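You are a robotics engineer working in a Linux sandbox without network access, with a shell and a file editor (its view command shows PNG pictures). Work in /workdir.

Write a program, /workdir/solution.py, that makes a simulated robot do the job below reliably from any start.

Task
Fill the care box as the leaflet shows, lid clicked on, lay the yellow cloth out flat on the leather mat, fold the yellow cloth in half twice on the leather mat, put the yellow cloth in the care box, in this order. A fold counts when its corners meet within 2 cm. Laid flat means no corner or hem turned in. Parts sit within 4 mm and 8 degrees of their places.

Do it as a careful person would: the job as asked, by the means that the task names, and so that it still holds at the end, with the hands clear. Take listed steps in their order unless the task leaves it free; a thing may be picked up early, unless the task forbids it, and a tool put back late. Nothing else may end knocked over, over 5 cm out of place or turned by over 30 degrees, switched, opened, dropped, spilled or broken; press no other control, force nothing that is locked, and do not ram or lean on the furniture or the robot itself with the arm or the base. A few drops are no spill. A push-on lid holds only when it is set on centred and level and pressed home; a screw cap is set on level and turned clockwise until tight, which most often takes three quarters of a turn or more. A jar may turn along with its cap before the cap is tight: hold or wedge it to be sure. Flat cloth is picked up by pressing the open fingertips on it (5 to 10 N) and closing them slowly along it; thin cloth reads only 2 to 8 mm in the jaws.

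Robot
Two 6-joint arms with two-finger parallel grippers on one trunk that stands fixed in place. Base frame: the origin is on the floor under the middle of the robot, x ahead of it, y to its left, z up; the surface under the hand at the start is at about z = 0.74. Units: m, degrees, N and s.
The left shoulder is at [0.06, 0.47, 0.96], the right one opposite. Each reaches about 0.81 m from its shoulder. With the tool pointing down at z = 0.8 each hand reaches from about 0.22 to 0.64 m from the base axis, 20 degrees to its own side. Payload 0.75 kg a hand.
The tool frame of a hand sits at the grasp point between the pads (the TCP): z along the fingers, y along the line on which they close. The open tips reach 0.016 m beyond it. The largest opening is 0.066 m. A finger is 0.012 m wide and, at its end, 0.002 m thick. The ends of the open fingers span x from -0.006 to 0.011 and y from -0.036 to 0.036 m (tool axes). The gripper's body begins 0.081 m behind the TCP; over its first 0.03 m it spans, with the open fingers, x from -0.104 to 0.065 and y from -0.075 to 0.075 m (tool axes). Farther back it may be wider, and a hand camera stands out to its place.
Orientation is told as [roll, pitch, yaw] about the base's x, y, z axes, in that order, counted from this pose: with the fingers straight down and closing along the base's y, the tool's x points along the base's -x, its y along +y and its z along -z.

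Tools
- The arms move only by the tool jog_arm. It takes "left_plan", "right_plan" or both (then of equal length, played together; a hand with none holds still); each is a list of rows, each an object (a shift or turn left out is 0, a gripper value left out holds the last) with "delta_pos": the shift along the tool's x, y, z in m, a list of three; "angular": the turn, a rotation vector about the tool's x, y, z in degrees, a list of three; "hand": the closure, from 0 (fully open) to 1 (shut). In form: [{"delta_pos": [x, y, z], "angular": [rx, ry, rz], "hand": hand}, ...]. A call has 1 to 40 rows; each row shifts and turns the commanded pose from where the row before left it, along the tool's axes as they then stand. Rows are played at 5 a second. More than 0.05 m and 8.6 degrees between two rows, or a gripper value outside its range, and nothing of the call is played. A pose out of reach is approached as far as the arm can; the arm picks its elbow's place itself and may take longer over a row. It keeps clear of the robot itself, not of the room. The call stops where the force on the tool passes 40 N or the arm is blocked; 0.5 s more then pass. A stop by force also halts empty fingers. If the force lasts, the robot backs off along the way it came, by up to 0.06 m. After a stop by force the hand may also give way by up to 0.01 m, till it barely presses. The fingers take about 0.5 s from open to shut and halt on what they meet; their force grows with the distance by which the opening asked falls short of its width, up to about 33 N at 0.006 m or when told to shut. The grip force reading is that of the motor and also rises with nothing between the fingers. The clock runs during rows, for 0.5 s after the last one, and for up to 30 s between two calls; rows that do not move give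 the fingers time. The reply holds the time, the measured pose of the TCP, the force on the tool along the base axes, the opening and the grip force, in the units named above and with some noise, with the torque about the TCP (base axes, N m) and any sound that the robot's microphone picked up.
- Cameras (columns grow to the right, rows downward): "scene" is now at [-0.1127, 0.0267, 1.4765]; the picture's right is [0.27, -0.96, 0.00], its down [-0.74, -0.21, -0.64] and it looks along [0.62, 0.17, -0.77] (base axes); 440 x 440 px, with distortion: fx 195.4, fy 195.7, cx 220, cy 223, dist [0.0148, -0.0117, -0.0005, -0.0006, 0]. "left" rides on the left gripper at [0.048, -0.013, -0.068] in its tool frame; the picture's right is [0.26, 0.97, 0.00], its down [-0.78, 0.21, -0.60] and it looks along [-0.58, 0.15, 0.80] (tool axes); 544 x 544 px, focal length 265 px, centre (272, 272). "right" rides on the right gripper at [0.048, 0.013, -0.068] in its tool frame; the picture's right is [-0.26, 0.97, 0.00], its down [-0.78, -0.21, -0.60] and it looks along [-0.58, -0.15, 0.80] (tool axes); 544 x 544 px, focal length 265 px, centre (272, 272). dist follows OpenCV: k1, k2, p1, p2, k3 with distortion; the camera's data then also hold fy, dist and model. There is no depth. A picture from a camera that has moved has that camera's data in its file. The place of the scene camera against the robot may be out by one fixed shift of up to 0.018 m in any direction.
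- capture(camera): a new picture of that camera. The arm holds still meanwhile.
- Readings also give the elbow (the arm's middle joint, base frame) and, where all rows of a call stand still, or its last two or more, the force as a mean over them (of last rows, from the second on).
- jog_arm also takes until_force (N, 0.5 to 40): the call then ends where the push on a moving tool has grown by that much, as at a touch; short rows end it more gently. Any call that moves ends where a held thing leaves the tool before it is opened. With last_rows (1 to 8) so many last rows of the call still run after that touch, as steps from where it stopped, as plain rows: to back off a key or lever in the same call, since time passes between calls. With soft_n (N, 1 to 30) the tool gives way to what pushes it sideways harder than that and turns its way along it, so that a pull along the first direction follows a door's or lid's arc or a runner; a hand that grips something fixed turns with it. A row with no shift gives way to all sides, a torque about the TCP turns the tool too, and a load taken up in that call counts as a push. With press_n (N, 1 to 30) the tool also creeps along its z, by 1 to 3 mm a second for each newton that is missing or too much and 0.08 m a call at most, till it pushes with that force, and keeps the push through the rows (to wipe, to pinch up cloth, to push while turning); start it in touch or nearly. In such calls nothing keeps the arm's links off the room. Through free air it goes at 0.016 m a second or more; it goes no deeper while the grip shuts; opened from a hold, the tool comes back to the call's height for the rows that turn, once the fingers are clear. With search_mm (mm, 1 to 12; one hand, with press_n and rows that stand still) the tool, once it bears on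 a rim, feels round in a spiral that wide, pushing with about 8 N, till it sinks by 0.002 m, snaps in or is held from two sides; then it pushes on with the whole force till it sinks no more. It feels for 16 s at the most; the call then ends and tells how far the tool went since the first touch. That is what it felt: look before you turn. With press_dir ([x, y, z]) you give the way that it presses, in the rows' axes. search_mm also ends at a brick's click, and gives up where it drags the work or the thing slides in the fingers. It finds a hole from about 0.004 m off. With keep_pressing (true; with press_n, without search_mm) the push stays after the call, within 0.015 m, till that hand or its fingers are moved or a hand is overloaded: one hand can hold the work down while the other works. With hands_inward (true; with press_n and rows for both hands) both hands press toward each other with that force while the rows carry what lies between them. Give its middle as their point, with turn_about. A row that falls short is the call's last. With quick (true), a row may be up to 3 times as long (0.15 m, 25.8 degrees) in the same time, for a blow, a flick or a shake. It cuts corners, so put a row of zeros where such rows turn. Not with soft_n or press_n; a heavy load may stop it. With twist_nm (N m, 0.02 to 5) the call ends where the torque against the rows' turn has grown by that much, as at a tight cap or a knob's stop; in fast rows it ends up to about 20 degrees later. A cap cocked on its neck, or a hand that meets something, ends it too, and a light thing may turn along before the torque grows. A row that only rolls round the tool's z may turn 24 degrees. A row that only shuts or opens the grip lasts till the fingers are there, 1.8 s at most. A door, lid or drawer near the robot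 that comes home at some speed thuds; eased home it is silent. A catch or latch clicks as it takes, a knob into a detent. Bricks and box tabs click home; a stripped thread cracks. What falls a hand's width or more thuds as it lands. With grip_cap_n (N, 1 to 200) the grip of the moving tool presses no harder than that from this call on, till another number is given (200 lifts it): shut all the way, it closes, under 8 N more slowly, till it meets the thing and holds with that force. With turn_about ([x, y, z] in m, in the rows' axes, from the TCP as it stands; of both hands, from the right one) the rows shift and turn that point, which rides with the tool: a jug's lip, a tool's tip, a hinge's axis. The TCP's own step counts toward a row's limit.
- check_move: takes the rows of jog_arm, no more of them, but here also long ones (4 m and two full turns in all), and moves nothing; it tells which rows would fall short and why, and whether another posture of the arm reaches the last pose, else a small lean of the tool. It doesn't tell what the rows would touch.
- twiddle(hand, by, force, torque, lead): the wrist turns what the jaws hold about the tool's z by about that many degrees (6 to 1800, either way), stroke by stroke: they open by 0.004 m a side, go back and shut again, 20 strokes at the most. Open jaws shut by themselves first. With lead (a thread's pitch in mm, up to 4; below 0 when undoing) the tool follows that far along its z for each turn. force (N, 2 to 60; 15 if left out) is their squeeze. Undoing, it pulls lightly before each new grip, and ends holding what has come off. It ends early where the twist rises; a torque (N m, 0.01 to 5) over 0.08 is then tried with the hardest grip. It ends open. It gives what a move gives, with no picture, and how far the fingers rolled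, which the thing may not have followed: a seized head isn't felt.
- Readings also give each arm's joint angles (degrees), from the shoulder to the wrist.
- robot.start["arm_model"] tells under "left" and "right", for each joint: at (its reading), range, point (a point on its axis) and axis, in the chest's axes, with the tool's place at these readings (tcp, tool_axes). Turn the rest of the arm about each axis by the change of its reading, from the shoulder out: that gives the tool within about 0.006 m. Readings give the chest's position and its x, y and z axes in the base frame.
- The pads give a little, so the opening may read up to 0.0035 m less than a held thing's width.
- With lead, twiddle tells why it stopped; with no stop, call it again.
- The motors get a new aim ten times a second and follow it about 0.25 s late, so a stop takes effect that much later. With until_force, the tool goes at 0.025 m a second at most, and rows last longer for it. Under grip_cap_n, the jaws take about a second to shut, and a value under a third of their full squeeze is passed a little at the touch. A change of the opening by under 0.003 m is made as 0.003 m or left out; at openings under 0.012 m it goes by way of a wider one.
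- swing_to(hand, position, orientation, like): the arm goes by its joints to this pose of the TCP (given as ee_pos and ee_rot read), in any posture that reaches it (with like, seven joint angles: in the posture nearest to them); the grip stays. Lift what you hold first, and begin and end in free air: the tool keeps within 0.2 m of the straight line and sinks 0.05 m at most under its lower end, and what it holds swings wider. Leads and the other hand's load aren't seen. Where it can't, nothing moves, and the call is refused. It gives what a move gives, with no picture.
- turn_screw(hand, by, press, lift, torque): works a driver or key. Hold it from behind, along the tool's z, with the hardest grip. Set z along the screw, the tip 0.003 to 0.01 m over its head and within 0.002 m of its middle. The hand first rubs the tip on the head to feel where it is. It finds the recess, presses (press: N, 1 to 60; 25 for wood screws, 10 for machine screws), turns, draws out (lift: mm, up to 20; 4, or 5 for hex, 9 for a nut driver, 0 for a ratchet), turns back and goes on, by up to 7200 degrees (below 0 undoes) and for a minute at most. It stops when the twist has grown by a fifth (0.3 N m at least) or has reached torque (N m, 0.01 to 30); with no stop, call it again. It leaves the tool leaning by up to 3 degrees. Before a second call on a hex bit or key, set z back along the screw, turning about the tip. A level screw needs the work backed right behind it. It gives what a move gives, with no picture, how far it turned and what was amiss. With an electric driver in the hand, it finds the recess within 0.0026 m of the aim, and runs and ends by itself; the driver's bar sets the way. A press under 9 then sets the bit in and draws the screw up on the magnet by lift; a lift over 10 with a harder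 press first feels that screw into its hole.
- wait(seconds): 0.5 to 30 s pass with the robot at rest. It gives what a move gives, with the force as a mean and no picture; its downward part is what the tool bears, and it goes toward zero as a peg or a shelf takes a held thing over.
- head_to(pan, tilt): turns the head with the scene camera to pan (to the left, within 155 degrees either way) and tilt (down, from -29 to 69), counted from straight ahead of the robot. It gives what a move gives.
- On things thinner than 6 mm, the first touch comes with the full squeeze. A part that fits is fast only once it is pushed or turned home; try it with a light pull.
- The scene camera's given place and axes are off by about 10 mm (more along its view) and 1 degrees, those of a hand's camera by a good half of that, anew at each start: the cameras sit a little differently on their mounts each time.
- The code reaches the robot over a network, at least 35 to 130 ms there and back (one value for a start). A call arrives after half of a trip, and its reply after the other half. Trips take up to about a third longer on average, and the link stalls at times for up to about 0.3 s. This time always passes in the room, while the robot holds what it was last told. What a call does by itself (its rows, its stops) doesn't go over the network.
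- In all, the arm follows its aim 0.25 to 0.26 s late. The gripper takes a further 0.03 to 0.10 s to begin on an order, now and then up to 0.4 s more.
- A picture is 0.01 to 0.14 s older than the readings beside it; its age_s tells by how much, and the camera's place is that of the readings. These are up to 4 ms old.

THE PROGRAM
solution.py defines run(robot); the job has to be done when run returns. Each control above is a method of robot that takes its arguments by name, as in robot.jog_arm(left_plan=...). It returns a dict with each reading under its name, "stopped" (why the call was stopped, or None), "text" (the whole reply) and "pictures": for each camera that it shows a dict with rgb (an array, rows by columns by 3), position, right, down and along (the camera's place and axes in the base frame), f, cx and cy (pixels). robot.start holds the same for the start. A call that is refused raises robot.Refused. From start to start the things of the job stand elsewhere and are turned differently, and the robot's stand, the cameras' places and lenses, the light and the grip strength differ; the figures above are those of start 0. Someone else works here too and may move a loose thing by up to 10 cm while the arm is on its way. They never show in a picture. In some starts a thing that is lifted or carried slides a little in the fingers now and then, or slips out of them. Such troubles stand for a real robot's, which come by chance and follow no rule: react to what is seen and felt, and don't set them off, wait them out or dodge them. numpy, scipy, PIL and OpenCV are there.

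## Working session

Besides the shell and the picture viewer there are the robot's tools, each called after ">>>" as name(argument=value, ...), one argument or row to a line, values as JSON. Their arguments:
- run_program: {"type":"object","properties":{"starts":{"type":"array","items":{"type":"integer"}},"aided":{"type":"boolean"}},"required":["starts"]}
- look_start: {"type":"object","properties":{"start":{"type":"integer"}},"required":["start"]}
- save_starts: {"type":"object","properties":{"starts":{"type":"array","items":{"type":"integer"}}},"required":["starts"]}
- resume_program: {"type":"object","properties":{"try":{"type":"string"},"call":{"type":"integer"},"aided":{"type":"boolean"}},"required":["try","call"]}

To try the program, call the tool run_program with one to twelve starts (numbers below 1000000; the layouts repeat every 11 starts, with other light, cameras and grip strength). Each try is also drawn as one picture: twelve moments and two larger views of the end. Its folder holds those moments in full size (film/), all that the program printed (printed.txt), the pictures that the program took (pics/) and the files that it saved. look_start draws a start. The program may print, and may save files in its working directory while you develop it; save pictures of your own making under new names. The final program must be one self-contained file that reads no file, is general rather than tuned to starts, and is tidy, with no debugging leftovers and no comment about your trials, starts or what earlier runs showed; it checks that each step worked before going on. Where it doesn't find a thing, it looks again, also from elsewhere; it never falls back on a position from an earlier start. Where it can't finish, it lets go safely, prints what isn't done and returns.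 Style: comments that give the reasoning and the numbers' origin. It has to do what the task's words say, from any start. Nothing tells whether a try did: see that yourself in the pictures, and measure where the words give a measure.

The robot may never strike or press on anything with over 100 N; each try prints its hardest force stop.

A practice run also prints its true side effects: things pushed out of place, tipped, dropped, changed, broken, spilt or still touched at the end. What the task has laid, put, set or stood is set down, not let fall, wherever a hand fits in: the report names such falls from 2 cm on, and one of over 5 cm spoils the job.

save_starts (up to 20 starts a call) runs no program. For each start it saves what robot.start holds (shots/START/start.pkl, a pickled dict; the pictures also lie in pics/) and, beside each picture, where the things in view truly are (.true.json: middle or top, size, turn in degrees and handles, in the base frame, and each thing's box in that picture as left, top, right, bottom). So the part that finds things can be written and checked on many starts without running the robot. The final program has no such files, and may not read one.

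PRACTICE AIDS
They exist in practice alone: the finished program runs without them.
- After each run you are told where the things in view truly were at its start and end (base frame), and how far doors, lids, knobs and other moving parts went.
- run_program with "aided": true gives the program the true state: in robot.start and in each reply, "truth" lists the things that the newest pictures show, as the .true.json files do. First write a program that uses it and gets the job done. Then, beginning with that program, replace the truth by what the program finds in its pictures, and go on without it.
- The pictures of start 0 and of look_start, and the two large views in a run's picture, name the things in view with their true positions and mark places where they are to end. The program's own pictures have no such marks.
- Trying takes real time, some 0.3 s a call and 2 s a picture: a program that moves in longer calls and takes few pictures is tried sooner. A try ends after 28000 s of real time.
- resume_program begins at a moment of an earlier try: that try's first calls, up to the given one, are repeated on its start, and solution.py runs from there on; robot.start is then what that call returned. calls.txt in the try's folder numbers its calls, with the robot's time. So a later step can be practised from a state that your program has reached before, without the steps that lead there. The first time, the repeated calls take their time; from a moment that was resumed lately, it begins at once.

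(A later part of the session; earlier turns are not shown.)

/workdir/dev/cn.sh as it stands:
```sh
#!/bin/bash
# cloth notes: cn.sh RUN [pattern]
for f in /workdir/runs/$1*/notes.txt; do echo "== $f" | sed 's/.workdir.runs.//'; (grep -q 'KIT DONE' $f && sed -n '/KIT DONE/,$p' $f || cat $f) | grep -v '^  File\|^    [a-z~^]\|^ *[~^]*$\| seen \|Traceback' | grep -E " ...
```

>>> run_program(
  starts=[0,8,5,2,4,6],
  aided=true,
)

```text
start 0: the program ran to its end; ended at 684 s after 487 calls; force stops 0; side effects: none; picture: runs/062_start0/film.png
truly, at the start (base frame, m): care box middle [0.435, 0.39, 0.753], turned -28.0 degrees; polish tin middle [0.567, -0.036, 0.759], turned -91.0 degrees; polish brush middle [0.638, -0.175, 0.757], turned 77.0 degrees; polish tin lid middle [0.513, -0.116, 0.745], turned -83.0 degrees; yellow cloth middle [0.389, -0.132, 0.758], its own corners [[0.358, -0.022, 0.741], [0.364, -0.124, 0.741], [0.49, -0.228, 0.741], [0.319, -0.151, 0.741]], 24% lying open; leather mat top [0.455, 0.195, 0.742], turned -90.0 degrees; care box top [0.418, 0.357, 0.747], turned -28.0 degrees; long candle arm middle [0.31, -0.595, 0.769], turned -90.0 degrees; candlestick foot middle [0.49, -0.595, 0.819], turned -90.0 degrees; drip pan middle [0.41, -0.355, 0.745], turned -90.0 degrees; drip pan middle [0.315, -0.355, 0.745], turned -90.0 degrees
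truly, at the end (base frame, m): care box middle [0.453, 0.505, 0.751], turned -90.0 degrees; polish tin middle [0.557, 0.571, 0.764], turned -26.0 degrees; polish brush middle [0.56, 0.46, 0.764], turned 90.0 degrees; polish tin lid middle [0.557, 0.571, 0.78], turned -15.0 degrees; yellow cloth middle [0.503, 0.245, 0.749], its own corners [[0.53, 0.397, 0.752], [0.614, 0.131, 0.743], [0.331, 0.182, 0.743], [0.525, 0.325, 0.749]], 53% lying open; leather mat top [0.455, 0.195, 0.742], turned -90.0 degrees; care box top [0.416, 0.505, 0.745], turned -90.0 degrees; care kit leaflet middle [0.791, 0.219, 0.873], turned -81.0 degrees; drip pan middle [0.315, -0.355, 0.745], turned -90.0 degrees; drip pan middle [0.41, -0.355, 0.745], turned -90.0 degrees; long candle arm middle [0.31, -0.595, 0.769], turned -90.0 degrees; drip pan middle [0.315, -0.26, 0.745], turned -90.0 degrees; drip pan middle [0.41, -0.26, 0.745], turned -90.0 degrees; drip pan middle [0.5, -0.307, 0.745], turned -90.0 degrees; candlestick foot middle [0.49, -0.595, 0.819], turned -90.0 degrees; short candle arm middle [0.585, -0.32, 0.767], turned -90.0 degrees
Miss('the cloth was not gripped')

start 8: the program ran to its end; ended at 663 s after 482 calls; force stops 1, the hardest at 40 N; side effects: none; picture: runs/062_start8/film.png
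truly, at the start (base frame, m): care box middle [0.537, 0.444, 0.753], turned -9.0 degrees; polish tin middle [0.483, -0.009, 0.759], turned 81.0 degrees; polish brush middle [0.625, 0.081, 0.759], turned 124.0 degrees; polish tin lid middle [0.615, -0.061, 0.745], turned -85.0 degrees; yellow cloth middle [0.389, -0.082, 0.758], its own corners [[0.358, 0.028, 0.741], [0.364, -0.074, 0.741], [0.49, -0.179, 0.741], [0.319, -0.101, 0.741]], 24% lying open; leather mat top [0.455, 0.245, 0.742], turned -90.0 degrees; care box top [0.531, 0.408, 0.747], turned -9.0 degrees; drip pan middle [0.315, -0.21, 0.745], turned -90.0 degrees; drip pan middle [0.41, -0.21, 0.745], turned -90.0 degrees; care kit leaflet middle [0.805, 0.309, 0.873], turned -87.0 degrees; drip pan middle [0.315, -0.305, 0.745], turned -90.0 degrees; drip pan middle [0.41, -0.305, 0.745], turned -90.0 degrees
truly, at the end (base frame, m): care box middle [0.456, 0.553, 0.751], turned -90.0 degrees; polish tin middle [0.562, 0.62, 0.764], turned 129.0 degrees; polish brush middle [0.563, 0.512, 0.764], turned 90.0 degrees; polish tin lid middle [0.562, 0.62, 0.78], turned -24.0 degrees; yellow cloth middle [0.481, 0.298, 0.749], its own corners [[0.496, 0.395, 0.743], [0.626, 0.22, 0.743], [0.34, 0.183, 0.743], [0.39, 0.298, 0.765]], 56% lying open; leather mat top [0.455, 0.245, 0.742], turned -90.0 degrees; care box top [0.419, 0.553, 0.745], turned -90.0 degrees; long candle arm middle [0.31, -0.545, 0.769], turned -90.0 degrees; drip pan middle [0.315, -0.305, 0.745], turned -90.0 degrees; drip pan middle [0.41, -0.305, 0.745], turned -90.0 degrees; candlestick foot middle [0.49, -0.545, 0.819], turned -90.0 degrees; care kit leaflet middle [0.805, 0.309, 0.873], turned -87.0 degrees; drip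 pan middle [0.315, -0.21, 0.745], turned -90.0 degrees; drip pan middle [0.41, -0.21, 0.745], turned -90.0 degrees; drip pan middle [0.5, -0.257, 0.745], turned -90.0 degrees; short candle arm middle [0.585, -0.27, 0.767], turned -90.0 degrees
Miss('the cloth was not gripped')

start 5: the program ran to its end; ended at 819 s after 574 calls; force stops 2, the hardest at 40 N; side effects: none; picture: runs/062_start5/film.png
truly, at the start (base frame, m): care box middle [0.471, 0.415, 0.753], turned -11.0 degrees; polish tin middle [0.521, -0.056, 0.759], turned 172.0 degrees; polish brush middle [0.608, -0.087, 0.757], turned 102.0 degrees; polish tin lid middle [0.522, -0.142, 0.745], turned 95.0 degrees; yellow cloth middle [0.389, -0.132, 0.758], its own corners [[0.358, -0.022, 0.741], [0.364, -0.124, 0.741], [0.49, -0.228, 0.741], [0.319, -0.151, 0.741]], 24% lying open; leather mat top [0.455, 0.195, 0.742], turned -90.0 degrees; care box top [0.464, 0.378, 0.747], turned -11.0 degrees; drip pan middle [0.315, -0.26, 0.745], turned -90.0 degrees; drip pan middle [0.41, -0.26, 0.745], turned -90.0 degrees; drip pan middle [0.315, -0.355, 0.745], turned -90.0 degrees; drip pan middle [0.5, -0.307, 0.745], turned -90.0 degrees; drip pan middle [0.41, -0.355, 0.745], turned -90.0 degrees; short candle arm middle [0.585, -0.32, 0.767], turned -90.0 degrees
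truly, at the end (base frame, m): care box middle [0.451, 0.502, 0.751], turned -91.0 degrees; polish tin middle [0.557, 0.567, 0.764], turned -124.0 degrees; polish brush middle [0.556, 0.459, 0.764], turned 89.0 degrees; polish tin lid middle [0.557, 0.567, 0.78], turned 164.0 degrees; yellow cloth middle [0.38, 0.302, 0.751], its own corners [[0.521, 0.267, 0.743], [0.374, 0.258, 0.756], [0.428, 0.178, 0.743], [0.288, 0.388, 0.743]], 40% lying open; leather mat top [0.455, 0.195, 0.742], turned -90.0 degrees; care box top [0.414, 0.503, 0.745], turned -91.0 degrees; care kit leaflet middle [0.821, 0.158, 0.873], turned -92.0 degrees; drip pan middle [0.315, -0.355, 0.745], turned -90.0 degrees; drip pan middle [0.41, -0.355, 0.745], turned -90.0 degrees; long candle arm middle [0.31, -0.595, 0.769], turned -90.0 degrees; drip pan middle [0.315, -0.26, 0.745], turned -90.0 degrees; drip pan middle [0.41, -0.26, 0.745], turned -90.0 degrees; drip pan middle [0.5, -0.307, 0.745], turned -90.0 degrees; candlestick foot middle [0.49, -0.595, 0.819], turned -90.0 degrees; short candle arm middle [0.585, -0.32, 0.767], turned -90.0 degrees
Miss('the cloth was not gripped')

start 2: the program ran to its end; ended at 717 s after 492 calls; force stops 2, the hardest at 40 N; side effects: none; picture: runs/062_start2/film.png
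truly, at the start (base frame, m): care box middle [0.457, 0.382, 0.753], turned 84.0 degrees; polish tin middle [0.476, -0.088, 0.759], turned -104.0 degrees; polish brush middle [0.615, -0.075, 0.757], turned -3.0 degrees; polish tin lid middle [0.607, -0.167, 0.745], turned 68.0 degrees; yellow cloth middle [0.389, -0.132, 0.758], its own corners [[0.358, -0.022, 0.741], [0.364, -0.124, 0.741], [0.49, -0.229, 0.741], [0.319, -0.151, 0.741]], 24% lying open; leather mat top [0.455, 0.195, 0.742], turned -90.0 degrees; care box top [0.494, 0.378, 0.747], turned 84.0 degrees; drip pan middle [0.315, -0.26, 0.745], turned -90.0 degrees; drip pan middle [0.41, -0.26, 0.745], turned -90.0 degrees; drip pan middle [0.5, -0.307, 0.745], turned -90.0 degrees; drip pan middle [0.315, -0.355, 0.745], turned -90.0 degrees; drip pan middle [0.41, -0.355, 0.745], turned -90.0 degrees; short candle arm middle [0.585, -0.32, 0.767], turned -90.0 degrees
truly, at the end (base frame, m): care box middle [0.442, 0.503, 0.751], turned -91.0 degrees; polish tin middle [0.548, 0.568, 0.764], turned -43.0 degrees; polish tin lid middle [0.548, 0.568, 0.78], turned 146.0 degrees; yellow cloth middle [0.439, 0.177, 0.748], its own corners [[0.572, 0.234, 0.743], [0.453, 0.204, 0.745], [0.276, 0.058, 0.743], [0.379, 0.32, 0.743]], 56% lying open; leather mat top [0.455, 0.195, 0.742], turned -90.0 degrees; care box top [0.405, 0.504, 0.745], turned -91.0 degrees; drip pan middle [0.315, -0.355, 0.745], turned -90.0 degrees; care kit leaflet middle [0.798, 0.187, 0.873], turned -89.0 degrees; drip pan middle [0.41, -0.355, 0.745], turned -90.0 degrees; long candle arm middle [0.31, -0.595, 0.769], turned -90.0 degrees; drip pan middle [0.315, -0.26, 0.745], turned -90.0 degrees; drip pan middle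 [0.41, -0.26, 0.745], turned -90.0 degrees; drip pan middle [0.5, -0.307, 0.745], turned -90.0 degrees; candlestick foot middle [0.49, -0.595, 0.819], turned -90.0 degrees; short candle arm middle [0.585, -0.32, 0.767], turned -90.0 degrees
Miss('the cloth was not gripped')

start 4: the program ran to its end; ended at 318 s after 274 calls; force stops 0; side effects: care brush is still touched; picture: runs/062_start4/film.png
truly, at the start (base frame, m): care box middle [0.489, 0.428, 0.752], turned -101.0 degrees; polish tin middle [0.465, -0.044, 0.759], turned -2.0 degrees; polish brush middle [0.68, -0.155, 0.757], turned -9.0 degrees; polish tin lid middle [0.568, -0.142, 0.745], turned 91.0 degrees; yellow cloth middle [0.389, -0.132, 0.758], its own corners [[0.358, -0.022, 0.741], [0.364, -0.124, 0.741], [0.49, -0.229, 0.741], [0.319, -0.151, 0.741]], 24% lying open; leather mat top [0.455, 0.195, 0.742], turned -90.0 degrees; care box top [0.453, 0.435, 0.746], turned -101.0 degrees; long candle arm middle [0.31, -0.595, 0.769], turned -90.0 degrees; candlestick foot middle [0.49, -0.595, 0.819], turned -90.0 degrees
truly, at the end (base frame, m): care box middle [0.443, 0.503, 0.751], turned -91.0 degrees; polish tin middle [0.549, 0.568, 0.764], turned 57.0 degrees; polish brush middle [0.546, 0.463, 0.796], turned 89.0 degrees; polish tin lid middle [0.549, 0.568, 0.78], turned 166.0 degrees; yellow cloth middle [0.389, -0.132, 0.758], its own corners [[0.358, -0.022, 0.741], [0.364, -0.124, 0.741], [0.49, -0.229, 0.741], [0.319, -0.151, 0.741]], 24% lying open; leather mat top [0.455, 0.195, 0.742], turned -90.0 degrees; care box top [0.406, 0.504, 0.745], turned -91.0 degrees; drip pan middle [0.315, -0.355, 0.745], turned -90.0 degrees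; drip pan middle [0.41, -0.355, 0.745], turned -90.0 degrees; long candle arm middle [0.31, -0.595, 0.769], turned -90.0 degrees; drip pan middle [0.315, -0.26, 0.745], turned -90.0 degrees; care kit leaflet middle [0.796, 0.173, 0.873], turned -96.0 degrees; drip pan middle [0.41, -0.26, 0.745], turned -90.0 degrees; drip pan middle [0.5, -0.307, 0.745], turned -90.0 degrees; flat offcut middle [0.265, 0.752, 0.888], turned -173.0 degrees; candlestick foot middle [0.49, -0.595, 0.819], turned -90.0 degrees
TypeError("'NoneType' object is not subscriptable")

start 6: the program ran to its end; ended at 804 s after 576 calls; force stops 3, the hardest at 40 N; side effects: none; picture: runs/062_start6/film.png
truly, at the start (base frame, m): care box middle [0.489, 0.421, 0.753], turned -162.0 degrees; polish tin middle [0.576, -0.02, 0.759], turned -97.0 degrees; polish brush middle [0.676, 0.196, 0.757], turned -101.0 degrees; polish tin lid middle [0.616, -0.114, 0.745], turned -123.0 degrees; yellow cloth middle [0.389, -0.132, 0.758], its own corners [[0.358, -0.022, 0.741], [0.364, -0.124, 0.741], [0.49, -0.229, 0.741], [0.319, -0.151, 0.741]], 24% lying open; leather mat top [0.455, 0.195, 0.742], turned -90.0 degrees; care box top [0.478, 0.456, 0.746], turned -162.0 degrees; long candle arm middle [0.31, -0.595, 0.769], turned -90.0 degrees; candlestick foot middle [0.49, -0.595, 0.819], turned -90.0 degrees; drip pan middle [0.41, -0.355, 0.745], turned -90.0 degrees; drip pan middle [0.315, -0.355, 0.745], turned -90.0 degrees; candlestick leaflet middle [0.779, -0.595, 0.873], turned -90.0 degrees; drip pan middle [0.5, -0.307, 0.745], turned -90.0 degrees
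truly, at the end (base frame, m): care box middle [0.466, 0.43, 0.759], turned -96.0 degrees; polish tin middle [0.578, 0.486, 0.767], turned -35.0 degrees; polish brush middle [0.567, 0.378, 0.774], turned -96.0 degrees; polish tin lid middle [0.578, 0.487, 0.783], turned -52.0 degrees; yellow cloth middle [0.465, 0.327, 0.749], its own corners [[0.535, 0.371, 0.743], [0.456, 0.3, 0.749], [0.462, 0.202, 0.743], [0.41, 0.379, 0.752]], 27% lying open; leather mat top [0.455, 0.195, 0.742], turned -90.0 degrees; care box top [0.429, 0.433, 0.753], turned -96.0 degrees; drip pan middle [0.315, -0.355, 0.745], turned -90.0 degrees; drip pan middle [0.41, -0.355, 0.745], turned -90.0 degrees; long candle arm middle [0.31, -0.595, 0.769], turned -90.0 degrees; care kit leaflet middle [0.825, 0.156, 0.873], turned -91.0 degrees; drip pan middle [0.315, -0.26, 0.745], turned -90.0 degrees; drip pan middle [0.41, -0.26, 0.745], turned -90.0 degrees; drip pan middle [0.5, -0.307, 0.745], turned -90.0 degrees; candlestick foot middle [0.49, -0.595, 0.819], turned -90.0 degrees; short candle arm middle [0.585, -0.32, 0.767], turned -90.0 degrees
Miss('the cloth slipped')
```

```bash
cd /workdir; dev/cn.sh 062 'sheet|TRUE|Miss|Trouble|Error|TEXT|width|scoop|once|twice|turned|stowed' 190
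```

```text
== 062_start0/notes.txt
307    width 0.0022
340    width 0.002
348    width 0.0097
366 sheet 0.891 [0.281 0.29  0.286 0.254] [26. 11. 19. 28.] [-3. 15.] -2.0
415 sheet 0.832 [0.248 0.281 0.29  0.267] [42. 14. 19. 56.] [ 1. -0.] -6.3
422    width 0.002
432 sheet 0.403 [0.065 0.264 0.223 0.228] [166. 103.  45. 108.] [  2. -81.] 40.7
478 sheet 0.498 [0.283 0.218 0.069 0.276] [ 68.  39. 111. 158.] [75. 98.] -9.6
487    width 0.0
lib.Miss: the cloth was not gripped
== 062_start2/notes.txt
313    width 0.0043
347    width 0.0066
354    width 0.0018
372 sheet 0.749 [0.304 0.193 0.268 0.276] [55. 98. 17. 13.] [-21. -29.] 2.0
397 TEXT ['stops so far: 1, the hardest at 40 N'] ['stops so far']
398 TEXT ['stops so far: 1, the hardest at 40 N'] ['stops so far']
399 TEXT ['stops so far: 1, the hardest at 40 N'] ['stops so far']
400 TEXT ['stops so far: 1, the hardest at 40 N'] ['stops so far']
401 TEXT ['stops so far: 1, the hardest at 40 N'] ['stops so far']
402 TEXT ['stops so far: 1, the hardest at 40 N'] ['stops so far']
403 TEXT ['stops so far: 1, the hardest at 40 N'] ['stops so far']
404 TEXT ['stops so far: 1, the hardest at 40 N'] ['stops so far']
405 TEXT ['stops so far: 1, the hardest at 40 N'] ['stops so far']
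406 TEXT ['stops so far: 1, the hardest at 40 N'] ['stops so far']
407 TEXT ['stops so far: 1, the hardest at 40 N'] ['stops so far']
408 TEXT ['stops so far: 1, the hardest at 40 N'] ['stops so far']
409 TEXT ['stops so far: 1, the hardest at 40 N'] ['stops so far']
410 TEXT ['stops so far: 1, the hardest at 40 N'] ['stops so far']
411 TEXT ['stops so far: 1, the hardest at 40 N'] ['stops so far']
412 TEXT ['stops so far: 1, the hardest at 40 N'] ['stops so far']
413 TEXT ['stops so far: 1, the hardest at 40 N'] ['stops so far']
414 TEXT ['stops so far: 1, the hardest at 40 N'] ['stops so far']
415 TEXT ['stops so far: 1, the hardest at 40 N'] ['stops so far']
417 TEXT ['stops so far: 1, the hardest at 40 N'] ['stops so far']
418 TEXT ['stops so far: 1, the hardest at 40 N'] ['stops so far']
419 sheet 0.651 [0.27  0.185 0.256 0.281] [ 76. 109.  11.  35.] [ 2. 15.] -6.2
421 TEXT ['stops so far: 1, the hardest at 40 N'] ['stops so far']
422 TEXT ['stops so far: 1, the hardest at 40 N'] ['stops so far']
423 TEXT ['stops so far: 1, the hardest at 40 N'] ['stops so far']
424 TEXT ['stops so far: 1, the hardest at 40 N'] ['stops so far']
425 TEXT ['stops so far: 1, the hardest at 40 N'] ['stops so far']
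426 TEXT ['stops so far: 1, the hardest at 40 N'] ['stops so far']
427 TEXT ['stops so far: 1, the hardest at 40 N'] ['stops so far']
428 TEXT ['stops so far: 1, the hardest at 40 N'] ['stops so far']
428    width 0.0077
429 TEXT ['stops so far: 1, the hardest at 40 N'] ['stops so far']
430 TEXT ['stops so far: 1, the hardest at 40 N'] ['stops so far']
431 TEXT ['stops so far: 1, the hardest at 40 N'] ['stops so far']
432 TEXT ['stops so far: 1, the hardest at 40 N'] ['stops so far']
433 TEXT ['stops so far: 1, the hardest at 40 N'] ['stops so far']
434 TEXT ['stops so far: 1, the hardest at 40 N'] ['stops so far']
436 TEXT ['stops so far: 1, the hardest at 40 N'] ['stops so far']
437 TEXT ['stops so far: 1, the hardest at 40 N'] ['stops so far']
438 sheet 0.438 [0.252 0.254 0.142 0.146] [ 35.  80. 167. 133.] [ 1. 86.] 24.1
440 TEXT ['stops so far: 1, the hardest at 40 N'] ['stops so far']
441 TEXT ['stops so far: 1, the hardest at 40 N'] ['stops so far']
442 TEXT ['stops so far: 1, the hardest at 40 N'] ['stops so far']
443 TEXT ['stops so far: 1, the hardest at 40 N'] ['stops so far']
444 TEXT ['stops so far: 1, the hardest at 40 N'] ['stops so far']
445 TEXT ['stops so far: 1, the hardest at 40 N'] ['stops so far']
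446 TEXT ['stops so far: 1, the hardest at 40 N'] ['stops so far']
447 TEXT ['stops so far: 1, the hardest at 40 N'] ['stops so far']
448 TEXT ['stops so far: 1, the hardest at 40 N'] ['stops so far']
449 TEXT ['stops so far: 1, the hardest at 40 N'] ['stops so far']
450 TEXT ['stops so far: 1, the hardest at 40 N'] ['stops so far']
451 TEXT ['stops so far: 1, the hardest at 40 N'] ['stops so far']
452 TEXT ['stops so far: 1, the hardest at 40 N'] ['stops so far']
453 TEXT ['stops so far: 1, the hardest at 40 N'] ['stops so far']
454 TEXT ['stops so far: 1, the hardest at 40 N'] ['stops so far']
455 TEXT ['stops so far: 1, the hardest at 40 N'] ['stops so far']
456 TEXT ['stops so far: 1, the hardest at 40 N'] ['stops so far']
457 TEXT ['stops so far: 1, the hardest at 40 N'] ['stops so far']
458 TEXT ['stops so far: 1, the hardest at 40 N'] ['stops so far']
459 TEXT ['stops so far: 1, the hardest at 40 N'] ['stops so far']
460 TEXT ['stops so far: 1, the hardest at 40 N'] ['stops so far']
461 TEXT ['stops so far: 1, the hardest at 40 N'] ['stops so far']
462 TEXT ['stops so far: 1, the hardest at 40 N'] ['stops so far']
464 TEXT ['stops so far: 2, the hardest at 40 N'] ['stops so far']
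465 TEXT ['stops so far: 2, the hardest at 40 N'] ['stops so far']
466 TEXT ['stops so far: 2, the hardest at 40 N'] ['stops so far']
467 TEXT ['stops so far: 2, the hardest at 40 N'] ['stops so far']
468 TEXT ['stops so far: 2, the hardest at 40 N'] ['stops so far']
469 TEXT ['stops so far: 2, the hardest at 40 N'] ['stops so far']
470 TEXT ['stops so far: 2, the hardest at 40 N'] ['stops so far']
471 TEXT ['stops so far: 2, the hardest at 40 N'] ['stops so far']
472 TEXT ['stops so far: 2, the hardest at 40 N'] ['stops so far']
473 TEXT ['stops so far: 2, the hardest at 40 N'] ['stops so far']
474 TEXT ['stops so far: 2, the hardest at 40 N'] ['stops so far']
475 TEXT ['stops so far: 2, the hardest at 40 N'] ['stops so far']
476 TEXT ['stops so far: 2, the hardest at 40 N'] ['stops so far']
477 TEXT ['stops so far: 2, the hardest at 40 N'] ['stops so far']
478 TEXT ['stops so far: 2, the hardest at 40 N'] ['stops so far']
479 TEXT ['stops so far: 2, the hardest at 40 N'] ['stops so far']
480 TEXT ['stops so far: 2, the hardest at 40 N'] ['stops so far']
482 TEXT ['stops so far: 2, the hardest at 40 N'] ['stops so far']
483 TEXT ['stops so far: 2, the hardest at 40 N'] ['stops so far']
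484 sheet 0.553 [0.297 0.107 0.244 0.283] [ 80. 159.  36.  38.] [ 21. -33.] -13.8
486 TEXT ['stops so far: 2, the hardest at 40 N'] ['stops so far']
487 TEXT ['stops so far: 2, the hardest at 40 N'] ['stops so far']
488 TEXT ['stops so far: 2, the hardest at 40 N'] ['stops so far']
489 TEXT ['stops so far: 2, the hardest at 40 N'] ['stops so far']
490 TEXT ['stops so far: 2, the hardest at 40 N'] ['stops so far']
491 TEXT ['stops so far: 2, the hardest at 40 N'] ['stops so far']
492 TEXT ['stops so far: 2, the hardest at 40 N'] ['stops so far']
492    width 0.0
lib.Miss: the cloth was not gripped
== 062_start4/notes.txt
TypeError: 'NoneType' object is not subscriptable
== 062_start5/notes.txt
326    width 0.0022
359    width 0.0072
367    width 0.0022
386 sheet 0.89 [0.277 0.284 0.246 0.269] [15. 25. 41. 15.] [-7.  5.] 0.2
433 sheet 0.853 [0.265 0.285 0.273 0.273] [23. 32.  7. 28.] [-1. -8.] 1.4
441    width 0.0022
451 sheet 0.658 [0.251 0.132 0.293 0.291] [ 54. 145.  38.   9.] [ 18. -35.] -5.0
477 TEXT ['stops so far: 1, the hardest at 40 N'] ['stops so far']
478 TEXT ['stops so far: 1, the hardest at 40 N'] ['stops so far']
479 TEXT ['stops so far: 1, the hardest at 40 N'] ['stops so far']
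480 TEXT ['stops so far: 1, the hardest at 40 N'] ['stops so far']
481 TEXT ['stops so far: 1, the hardest at 40 N'] ['stops so far']
482 TEXT ['stops so far: 1, the hardest at 40 N'] ['stops so far']
483 TEXT ['stops so far: 1, the hardest at 40 N'] ['stops so far']
484 TEXT ['stops so far: 1, the hardest at 40 N'] ['stops so far']
485 TEXT ['stops so far: 1, the hardest at 40 N'] ['stops so far']
486 TEXT ['stops so far: 1, the hardest at 40 N'] ['stops so far']
487 TEXT ['stops so far: 1, the hardest at 40 N'] ['stops so far']
488 TEXT ['stops so far: 1, the hardest at 40 N'] ['stops so far']
489 TEXT ['stops so far: 1, the hardest at 40 N'] ['stops so far']
490 TEXT ['stops so far: 1, the hardest at 40 N'] ['stops so far']
491 TEXT ['stops so far: 1, the hardest at 40 N'] ['stops so far']
492 TEXT ['stops so far: 1, the hardest at 40 N'] ['stops so far']
493 TEXT ['stops so far: 1, the hardest at 40 N'] ['stops so far']
494 TEXT ['stops so far: 1, the hardest at 40 N'] ['stops so far']
495 TEXT ['stops so far: 1, the hardest at 40 N'] ['stops so far']
497 TEXT ['stops so far: 1, the hardest at 40 N'] ['stops so far']
498 TEXT ['stops so far: 1, the hardest at 40 N'] ['stops so far']
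499 sheet 0.749 [0.196 0.253 0.288 0.274] [ 37. 100.  31.  24.] [69. 84.] 2.1
501 TEXT ['stops so far: 1, the hardest at 40 N'] ['stops so far']
502 TEXT ['stops so far: 1, the hardest at 40 N'] ['stops so far']
503 TEXT ['stops so far: 1, the hardest at 40 N'] ['stops so far']
504 TEXT ['stops so far: 1, the hardest at 40 N'] ['stops so far']
505 TEXT ['stops so far: 1, the hardest at 40 N'] ['stops so far']
506 TEXT ['stops so far: 1, the hardest at 40 N'] ['stops so far']
507 TEXT ['stops so far: 1, the hardest at 40 N'] ['stops so far']
508 TEXT ['stops so far: 1, the hardest at 40 N'] ['stops so far']
508    width 0.0025
509 TEXT ['stops so far: 1, the hardest at 40 N'] ['stops so far']
510 TEXT ['stops so far: 1, the hardest at 40 N'] ['stops so far']
511 TEXT ['stops so far: 1, the hardest at 40 N'] ['stops so far']
512 TEXT ['stops so far: 1, the hardest at 40 N'] ['stops so far']
513 TEXT ['stops so far: 1, the hardest at 40 N'] ['stops so far']
514 TEXT ['stops so far: 1, the hardest at 40 N'] ['stops so far']
516 TEXT ['stops so far: 1, the hardest at 40 N'] ['stops so far']
517 TEXT ['stops so far: 1, the hardest at 40 N'] ['stops so far']
518 sheet 0.376 [0.186 0.123 0.167 0.179] [124. 177. 118.  19.] [105.  29.] 0.0
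520 TEXT ['stops so far: 1, the hardest at 40 N'] ['stops so far']
521 TEXT ['stops so far: 1, the hardest at 40 N'] ['stops so far']
522 TEXT ['stops so far: 1, the hardest at 40 N'] ['stops so far']
523 TEXT ['stops so far: 1, the hardest at 40 N'] ['stops so far']
524 TEXT ['stops so far: 1, the hardest at 40 N'] ['stops so far']
525 TEXT ['stops so far: 1, the hardest at 40 N'] ['stops so far']
526 TEXT ['stops so far: 1, the hardest at 40 N'] ['stops so far']
527 TEXT ['stops so far: 1, the hardest at 40 N'] ['stops so far']
528 TEXT ['stops so far: 1, the hardest at 40 N'] ['stops so far']
529 TEXT ['stops so far: 1, the hardest at 40 N'] ['stops so far']
530 TEXT ['stops so far: 1, the hardest at 40 N'] ['stops so far']
531 TEXT ['stops so far: 1, the hardest at 40 N'] ['stops so far']
532 TEXT ['stops so far: 1, the hardest at 40 N'] ['stops so far']
533 TEXT ['stops so far: 1, the hardest at 40 N'] ['stops so far']
534 TEXT ['stops so far: 1, the hardest at 40 N'] ['stops so far']
535 TEXT ['stops so far: 1, the hardest at 40 N'] ['stops so far']
536 TEXT ['stops so far: 1, the hardest at 40 N'] ['stops so far']
537 TEXT ['stops so far: 1, the hardest at 40 N'] ['stops so far']
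538 TEXT ['stops so far: 1, the hardest at 40 N'] ['stops so far']
539 TEXT ['stops so far: 1, the hardest at 40 N'] ['stops so far']
540 TEXT ['stops so far: 1, the hardest at 40 N'] ['stops so far']
541 TEXT ['stops so far: 1, the hardest at 40 N'] ['stops so far']
542 TEXT ['stops so far: 1, the hardest at 40 N'] ['stops so far']
543 TEXT ['stops so far: 1, the hardest at 40 N'] ['stops so far']
545 TEXT ['stops so far: 2, the hardest at 40 N'] ['stops so far']
546 TEXT ['stops so far: 2, the hardest at 40 N'] ['stops so far']
547 TEXT ['stops so far: 2, the hardest at 40 N'] ['stops so far']
548 TEXT ['stops so far: 2, the hardest at 40 N'] ['stops so far']
549 TEXT ['stops so far: 2, the hardest at 40 N'] ['stops so far']
550 TEXT ['stops so far: 2, the hardest at 40 N'] ['stops so far']
551 TEXT ['stops so far: 2, the hardest at 40 N'] ['stops so far']
552 TEXT ['stops so far: 2, the hardest at 40 N'] ['stops so far']
553 TEXT ['stops so far: 2, the hardest at 40 N'] ['stops so far']
554 TEXT ['stops so far: 2, the hardest at 40 N'] ['stops so far']
555 TEXT ['stops so far: 2, the hardest at 40 N'] ['stops so far']
556 TEXT ['stops so far: 2, the hardest at 40 N'] ['stops so far']
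557 TEXT ['stops so far: 2, the hardest at 40 N'] ['stops so far']
558 TEXT ['stops so far: 2, the hardest at 40 N'] ['stops so far']
559 TEXT ['stops so far: 2, the hardest at 40 N'] ['stops so far']
560 TEXT ['stops so far: 2, the hardest at 40 N'] ['stops so far']
561 TEXT ['stops so far: 2, the hardest at 40 N'] ['stops so far']
562 TEXT ['stops so far: 2, the hardest at 40 N'] ['stops so far']
564 TEXT ['stops so far: 2, the hardest at 40 N'] ['stops so far']
565 TEXT ['stops so far: 2, the hardest at 40 N'] ['stops so far']
566 sheet 0.381 [0.201 0.109 0.179 0.18 ] [124. 179. 110.  19.] [ 4. 55.] 0.7
568 TEXT ['stops so far: 2, the hardest at 40 N'] ['stops so far']
569 TEXT ['stops so far: 2, the hardest at 40 N'] ['stops so far']
570 TEXT ['stops so far: 2, the hardest at 40 N'] ['stops so far']
571 TEXT ['stops so far: 2, the hardest at 40 N'] ['stops so far']
572 TEXT ['stops so far: 2, the hardest at 40 N'] ['stops so far']
573 TEXT ['stops so far: 2, the hardest at 40 N'] ['stops so far']
574 TEXT ['stops so far: 2, the hardest at 40 N'] ['stops so far']
574    width 0.0
lib.Miss: the cloth was not gripped
== 062_start6/notes.txt
334    width 0.0023
367    width 0.0022
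374    width 0.0068
392 sheet 0.921 [0.285 0.288 0.261 0.268] [14. 11. 23. 21.] [-13.  30.] -6.5
418 TEXT ['stops so far: 1, the hardest at 40 N'] ['stops so far']
419 TEXT ['stops so far: 1, the hardest at 40 N'] ['stops so far']
420 TEXT ['stops so far: 1, the hardest at 40 N'] ['stops so far']
421 TEXT ['stops so far: 1, the hardest at 40 N'] ['stops so far']
422 TEXT ['stops so far: 1, the hardest at 40 N'] ['stops so far']
423 TEXT ['stops so far: 1, the hardest at 40 N'] ['stops so far']
424 TEXT ['stops so far: 1, the hardest at 40 N'] ['stops so far']
425 TEXT ['stops so far: 1, the hardest at 40 N'] ['stops so far']
426 TEXT ['stops so far: 1, the hardest at 40 N'] ['stops so far']
427 TEXT ['stops so far: 1, the hardest at 40 N'] ['stops so far']
428 TEXT ['stops so far: 1, the hardest at 40 N'] ['stops so far']
429 TEXT ['stops so far: 1, the hardest at 40 N'] ['stops so far']
430 TEXT ['stops so far: 1, the hardest at 40 N'] ['stops so far']
431 TEXT ['stops so far: 1, the hardest at 40 N'] ['stops so far']
432 TEXT ['stops so far: 1, the hardest at 40 N'] ['stops so far']
433 TEXT ['stops so far: 1, the hardest at 40 N'] ['stops so far']
434 TEXT ['stops so far: 1, the hardest at 40 N'] ['stops so far']
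435 TEXT ['stops so far: 1, the hardest at 40 N'] ['stops so far']
437 TEXT ['stops so far: 1, the hardest at 40 N'] ['stops so far']
438 TEXT ['stops so far: 1, the hardest at 40 N'] ['stops so far']
439 sheet 0.866 [0.253 0.289 0.29  0.279] [18. 42. 16. 19.] [14. 13.] -3.1
441 TEXT ['stops so far: 1, the hardest at 40 N'] ['stops so far']
442 TEXT ['stops so far: 1, the hardest at 40 N'] ['stops so far']
443 TEXT ['stops so far: 1, the hardest at 40 N'] ['stops so far']
444 TEXT ['stops so far: 1, the hardest at 40 N'] ['stops so far']
445 TEXT ['stops so far: 1, the hardest at 40 N'] ['stops so far']
446 TEXT ['stops so far: 1, the hardest at 40 N'] ['stops so far']
446    width 0.002
447 TEXT ['stops so far: 1, the hardest at 40 N'] ['stops so far']
448 TEXT ['stops so far: 1, the hardest at 40 N'] ['stops so far']
449 TEXT ['stops so far: 1, the hardest at 40 N'] ['stops so far']
450 TEXT ['stops so far: 1, the hardest at 40 N'] ['stops so far']
451 TEXT ['stops so far: 1, the hardest at 40 N'] ['stops so far']
452 TEXT ['stops so far: 1, the hardest at 40 N'] ['stops so far']
454 TEXT ['stops so far: 1, the hardest at 40 N'] ['stops so far']
455 TEXT ['stops so far: 1, the hardest at 40 N'] ['stops so far']
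456 sheet 0.611 [0.114 0.223 0.289 0.286] [ 64. 151.  49.  11.] [ 23. -26.] -11.1
458 TEXT ['stops so far: 1, the hardest at 40 N'] ['stops so far']
459 TEXT ['stops so far: 1, the hardest at 40 N'] ['stops so far']
460 TEXT ['stops so far: 1, the hardest at 40 N'] ['stops so far']
461 TEXT ['stops so far: 1, the hardest at 40 N'] ['stops so far']
462 TEXT ['stops so far: 1, the hardest at 40 N'] ['stops so far']
463 TEXT ['stops so far: 1, the hardest at 40 N'] ['stops so far']
464 TEXT ['stops so far: 1, the hardest at 40 N'] ['stops so far']
465 TEXT ['stops so far: 1, the hardest at 40 N'] ['stops so far']
466 TEXT ['stops so far: 1, the hardest at 40 N'] ['stops so far']
467 TEXT ['stops so far: 1, the hardest at 40 N'] ['stops so far']
468 TEXT ['stops so far: 1, the hardest at 40 N'] ['stops so far']
469 TEXT ['stops so far: 1, the hardest at 40 N'] ['stops so far']
470 TEXT ['stops so far: 1, the hardest at 40 N'] ['stops so far']
471 TEXT ['stops so far: 1, the hardest at 40 N'] ['stops so far']
472 TEXT ['stops so far: 1, the hardest at 40 N'] ['stops so far']
473 TEXT ['stops so far: 1, the hardest at 40 N'] ['stops so far']
474 TEXT ['stops so far: 1, the hardest at 40 N'] ['stops so far']
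475 TEXT ['stops so far: 1, the hardest at 40 N'] ['stops so far']
476 TEXT ['stops so far: 1, the hardest at 40 N'] ['stops so far']
477 TEXT ['stops so far: 1, the hardest at 40 N'] ['stops so far']
478 TEXT ['stops so far: 1, the hardest at 40 N'] ['stops so far']
479 TEXT ['stops so far: 1, the hardest at 40 N'] ['stops so far']
481 TEXT ['stops so far: 2, the hardest at 40 N'] ['stops so far']
482 TEXT ['stops so far: 2, the hardest at 40 N'] ['stops so far']
483 TEXT ['stops so far: 2, the hardest at 40 N'] ['stops so far']
484 TEXT ['stops so far: 2, the hardest at 40 N'] ['stops so far']
485 TEXT ['stops so far: 2, the hardest at 40 N'] ['stops so far']
486 TEXT ['stops so far: 2, the hardest at 40 N'] ['stops so far']
487 TEXT ['stops so far: 2, the hardest at 40 N'] ['stops so far']
488 TEXT ['stops so far: 2, the hardest at 40 N'] ['stops so far']
489 TEXT ['stops so far: 2, the hardest at 40 N'] ['stops so far']
490 TEXT ['stops so far: 2, the hardest at 40 N'] ['stops so far']
491 TEXT ['stops so far: 2, the hardest at 40 N'] ['stops so far']
492 TEXT ['stops so far: 2, the hardest at 40 N'] ['stops so far']
493 TEXT ['stops so far: 2, the hardest at 40 N'] ['stops so far']
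494 TEXT ['stops so far: 2, the hardest at 40 N'] ['stops so far']
495 TEXT ['stops so far: 2, the hardest at 40 N'] ['stops so far']
496 TEXT ['stops so far: 2, the hardest at 40 N'] ['stops so far']
497 TEXT ['stops so far: 2, the hardest at 40 N'] ['stops so far']
498 TEXT ['stops so far: 2, the hardest at 40 N'] ['stops so far']
499 TEXT ['stops so far: 2, the hardest at 40 N'] ['stops so far']
501 TEXT ['stops so far: 2, the hardest at 40 N'] ['stops so far']
502 TEXT ['stops so far: 2, the hardest at 40 N'] ['stops so far']
503 sheet 0.712 [0.243 0.174 0.302 0.296] [ 27. 103.  54.  22.] [66. 94.] 7.8
505 TEXT ['stops so far: 2, the hardest at 40 N'] ['stops so far']
506 TEXT ['stops so far: 2, the hardest at 40 N'] ['stops so far']
507 TEXT ['stops so far: 2, the hardest at 40 N'] ['stops so far']
508 TEXT ['stops so far: 2, the hardest at 40 N'] ['stops so far']
509 TEXT ['stops so far: 2, the hardest at 40 N'] ['stops so far']
510 TEXT ['stops so far: 2, the hardest at 40 N'] ['stops so far']
511 TEXT ['stops so far: 2, the hardest at 40 N'] ['stops so far']
511    width 0.0122
512 TEXT ['stops so far: 2, the hardest at 40 N'] ['stops so far']
513 TEXT ['stops so far: 2, the hardest at 40 N'] ['stops so far']
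514 TEXT ['stops so far: 2, the hardest at 40 N'] ['stops so far']
515 TEXT ['stops so far: 2, the hardest at 40 N'] ['stops so far']
516 TEXT ['stops so far: 2, the hardest at 40 N'] ['stops so far']
517 TEXT ['stops so far: 2, the hardest at 40 N'] ['stops so far']
519 TEXT ['stops so far: 2, the hardest at 40 N'] ['stops so far']
520 TEXT ['stops so far: 2, the hardest at 40 N'] ['stops so far']
521 sheet 0.619 [0.1   0.252 0.295 0.301] [ 73. 138.  40.  17.] [55. 73.] -0.9
523 TEXT ['stops so far: 2, the hardest at 40 N'] ['stops so far']
524 TEXT ['stops so far: 2, the hardest at 40 N'] ['stops so far']
525 TEXT ['stops so far: 2, the hardest at 40 N'] ['stops so far']
526 TEXT ['stops so far: 2, the hardest at 40 N'] ['stops so far']
527 TEXT ['stops so far: 2, the hardest at 40 N'] ['stops so far']
528 TEXT ['stops so far: 2, the hardest at 40 N'] ['stops so far']
529 TEXT ['stops so far: 2, the hardest at 40 N'] ['stops so far']
530 TEXT ['stops so far: 2, the hardest at 40 N'] ['stops so far']
531 TEXT ['stops so far: 2, the hardest at 40 N'] ['stops so far']
532 TEXT ['stops so far: 2, the hardest at 40 N'] ['stops so far']
533 TEXT ['stops so far: 2, the hardest at 40 N'] ['stops so far']
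534 TEXT ['stops so far: 2, the hardest at 40 N'] ['stops so far']
535 TEXT ['stops so far: 2, the hardest at 40 N'] ['stops so far']
536 TEXT ['stops so far: 2, the hardest at 40 N'] ['stops so far']
537 TEXT ['stops so far: 2, the hardest at 40 N'] ['stops so far']
538 TEXT ['stops so far: 2, the hardest at 40 N'] ['stops so far']
539 TEXT ['stops so far: 2, the hardest at 40 N'] ['stops so far']
540 TEXT ['stops so far: 2, the hardest at 40 N'] ['stops so far']
541 TEXT ['stops so far: 2, the hardest at 40 N'] ['stops so far']
542 TEXT ['stops so far: 2, the hardest at 40 N'] ['stops so far']
543 TEXT ['stops so far: 2, the hardest at 40 N'] ['stops so far']
544 TEXT ['stops so far: 2, the hardest at 40 N'] ['stops so far']
546 TEXT ['stops so far: 3, the hardest at 40 N'] ['stops so far']
547 TEXT ['stops so far: 3, the hardest at 40 N'] ['stops so far']
548 TEXT ['stops so far: 3, the hardest at 40 N'] ['stops so far']
549 TEXT ['stops so far: 3, the hardest at 40 N'] ['stops so far']
550 TEXT ['stops so far: 3, the hardest at 40 N'] ['stops so far']
551 TEXT ['stops so far: 3, the hardest at 40 N'] ['stops so far']
552 TEXT ['stops so far: 3, the hardest at 40 N'] ['stops so far']
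553 TEXT ['stops so far: 3, the hardest at 40 N'] ['stops so far']
554 TEXT ['stops so far: 3, the hardest at 40 N'] ['stops so far']
555 TEXT ['stops so far: 3, the hardest at 40 N'] ['stops so far']
556 TEXT ['stops so far: 3, the hardest at 40 N'] ['stops so far']
557 TEXT ['stops so far: 3, the hardest at 40 N'] ['stops so far']
558 TEXT ['stops so far: 3, the hardest at 40 N'] ['stops so far']
559 TEXT ['stops so far: 3, the hardest at 40 N'] ['stops so far']
560 TEXT ['stops so far: 3, the hardest at 40 N'] ['stops so far']
561 TEXT ['stops so far: 3, the hardest at 40 N'] ['stops so far']
562 TEXT ['stops so far: 3, the hardest at 40 N'] ['stops so far']
564 TEXT ['stops so far: 3, the hardest at 40 N'] ['stops so far']
565 TEXT ['stops so far: 3, the hardest at 40 N'] ['stops so far']
566 sheet 0.529 [0.239 0.288 0.251 0.084] [ 91.  29.  63. 129.] [ 36. 138.] -26.1
568 TEXT ['stops so far: 3, the hardest at 40 N'] ['stops so far']
569 TEXT ['stops so far: 3, the hardest at 40 N'] ['stops so far']
570 TEXT ['stops so far: 3, the hardest at 40 N'] ['stops so far']
571 TEXT ['stops so far: 3, the hardest at 40 N'] ['stops so far']
572 TEXT ['stops so far: 3, the hardest at 40 N'] ['stops so far']
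573 TEXT ['stops so far: 3, the hardest at 40 N'] ['stops so far']
574 TEXT ['stops so far: 3, the hardest at 40 N'] ['stops so far']
575 TEXT ['stops so far: 3, the hardest at 40 N'] ['stops so far']
575    width 0.0115
576 TEXT ['stops so far: 3, the hardest at 40 N'] ['stops so far']
lib.Miss: the cloth slipped
== 062_start8/notes.txt
298    width 0.002
332    width 0.0041
339    width 0.0023
357 sheet 0.78 [0.245 0.28  0.234 0.239] [45.  9. 52. 56.] [-28.  24.] -6.6
404 sheet 0.731 [0.234 0.282 0.248 0.204] [53. 10. 44. 84.] [-20.  21.] -0.3
413    width 0.002
423 sheet 0.439 [0.267 0.133 0.147 0.211] [ 78.  55. 140. 112.] [14. 42.] -26.7
450 TEXT ['stops so far: 1, the hardest at 40 N'] ['stops so far']
451 TEXT ['stops so far: 1, the hardest at 40 N'] ['stops so far']
452 TEXT ['stops so far: 1, the hardest at 40 N'] ['stops so far']
453 TEXT ['stops so far: 1, the hardest at 40 N'] ['stops so far']
454 TEXT ['stops so far: 1, the hardest at 40 N'] ['stops so far']
455 TEXT ['stops so far: 1, the hardest at 40 N'] ['stops so far']
456 TEXT ['stops so far: 1, the hardest at 40 N'] ['stops so far']
457 TEXT ['stops so far: 1, the hardest at 40 N'] ['stops so far']
458 TEXT ['stops so far: 1, the hardest at 40 N'] ['stops so far']
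459 TEXT ['stops so far: 1, the hardest at 40 N'] ['stops so far']
460 TEXT ['stops so far: 1, the hardest at 40 N'] ['stops so far']
461 TEXT ['stops so far: 1, the hardest at 40 N'] ['stops so far']
462 TEXT ['stops so far: 1, the hardest at 40 N'] ['stops so far']
463 TEXT ['stops so far: 1, the hardest at 40 N'] ['stops so far']
464 TEXT ['stops so far: 1, the hardest at 40 N'] ['stops so far']
465 TEXT ['stops so far: 1, the hardest at 40 N'] ['stops so far']
466 TEXT ['stops so far: 1, the hardest at 40 N'] ['stops so far']
467 TEXT ['stops so far: 1, the hardest at 40 N'] ['stops so far']
468 TEXT ['stops so far: 1, the hardest at 40 N'] ['stops so far']
469 TEXT ['stops so far: 1, the hardest at 40 N'] ['stops so far']
471 TEXT ['stops so far: 1, the hardest at 40 N'] ['stops so far']
472 TEXT ['stops so far: 1, the hardest at 40 N'] ['stops so far']
473 sheet 0.552 [0.287 0.213 0.27  0.08 ] [ 55.   8.  83. 183.] [27. 99.] 12.1
475 TEXT ['stops so far: 1, the hardest at 40 N'] ['stops so far']
476 TEXT ['stops so far: 1, the hardest at 40 N'] ['stops so far']
477 TEXT ['stops so far: 1, the hardest at 40 N'] ['stops so far']
478 TEXT ['stops so far: 1, the hardest at 40 N'] ['stops so far']
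479 TEXT ['stops so far: 1, the hardest at 40 N'] ['stops so far']
480 TEXT ['stops so far: 1, the hardest at 40 N'] ['stops so far']
481 TEXT ['stops so far: 1, the hardest at 40 N'] ['stops so far']
482 TEXT ['stops so far: 1, the hardest at 40 N'] ['stops so far']
482    width 0.0
lib.Miss: the cloth was not gripped
```

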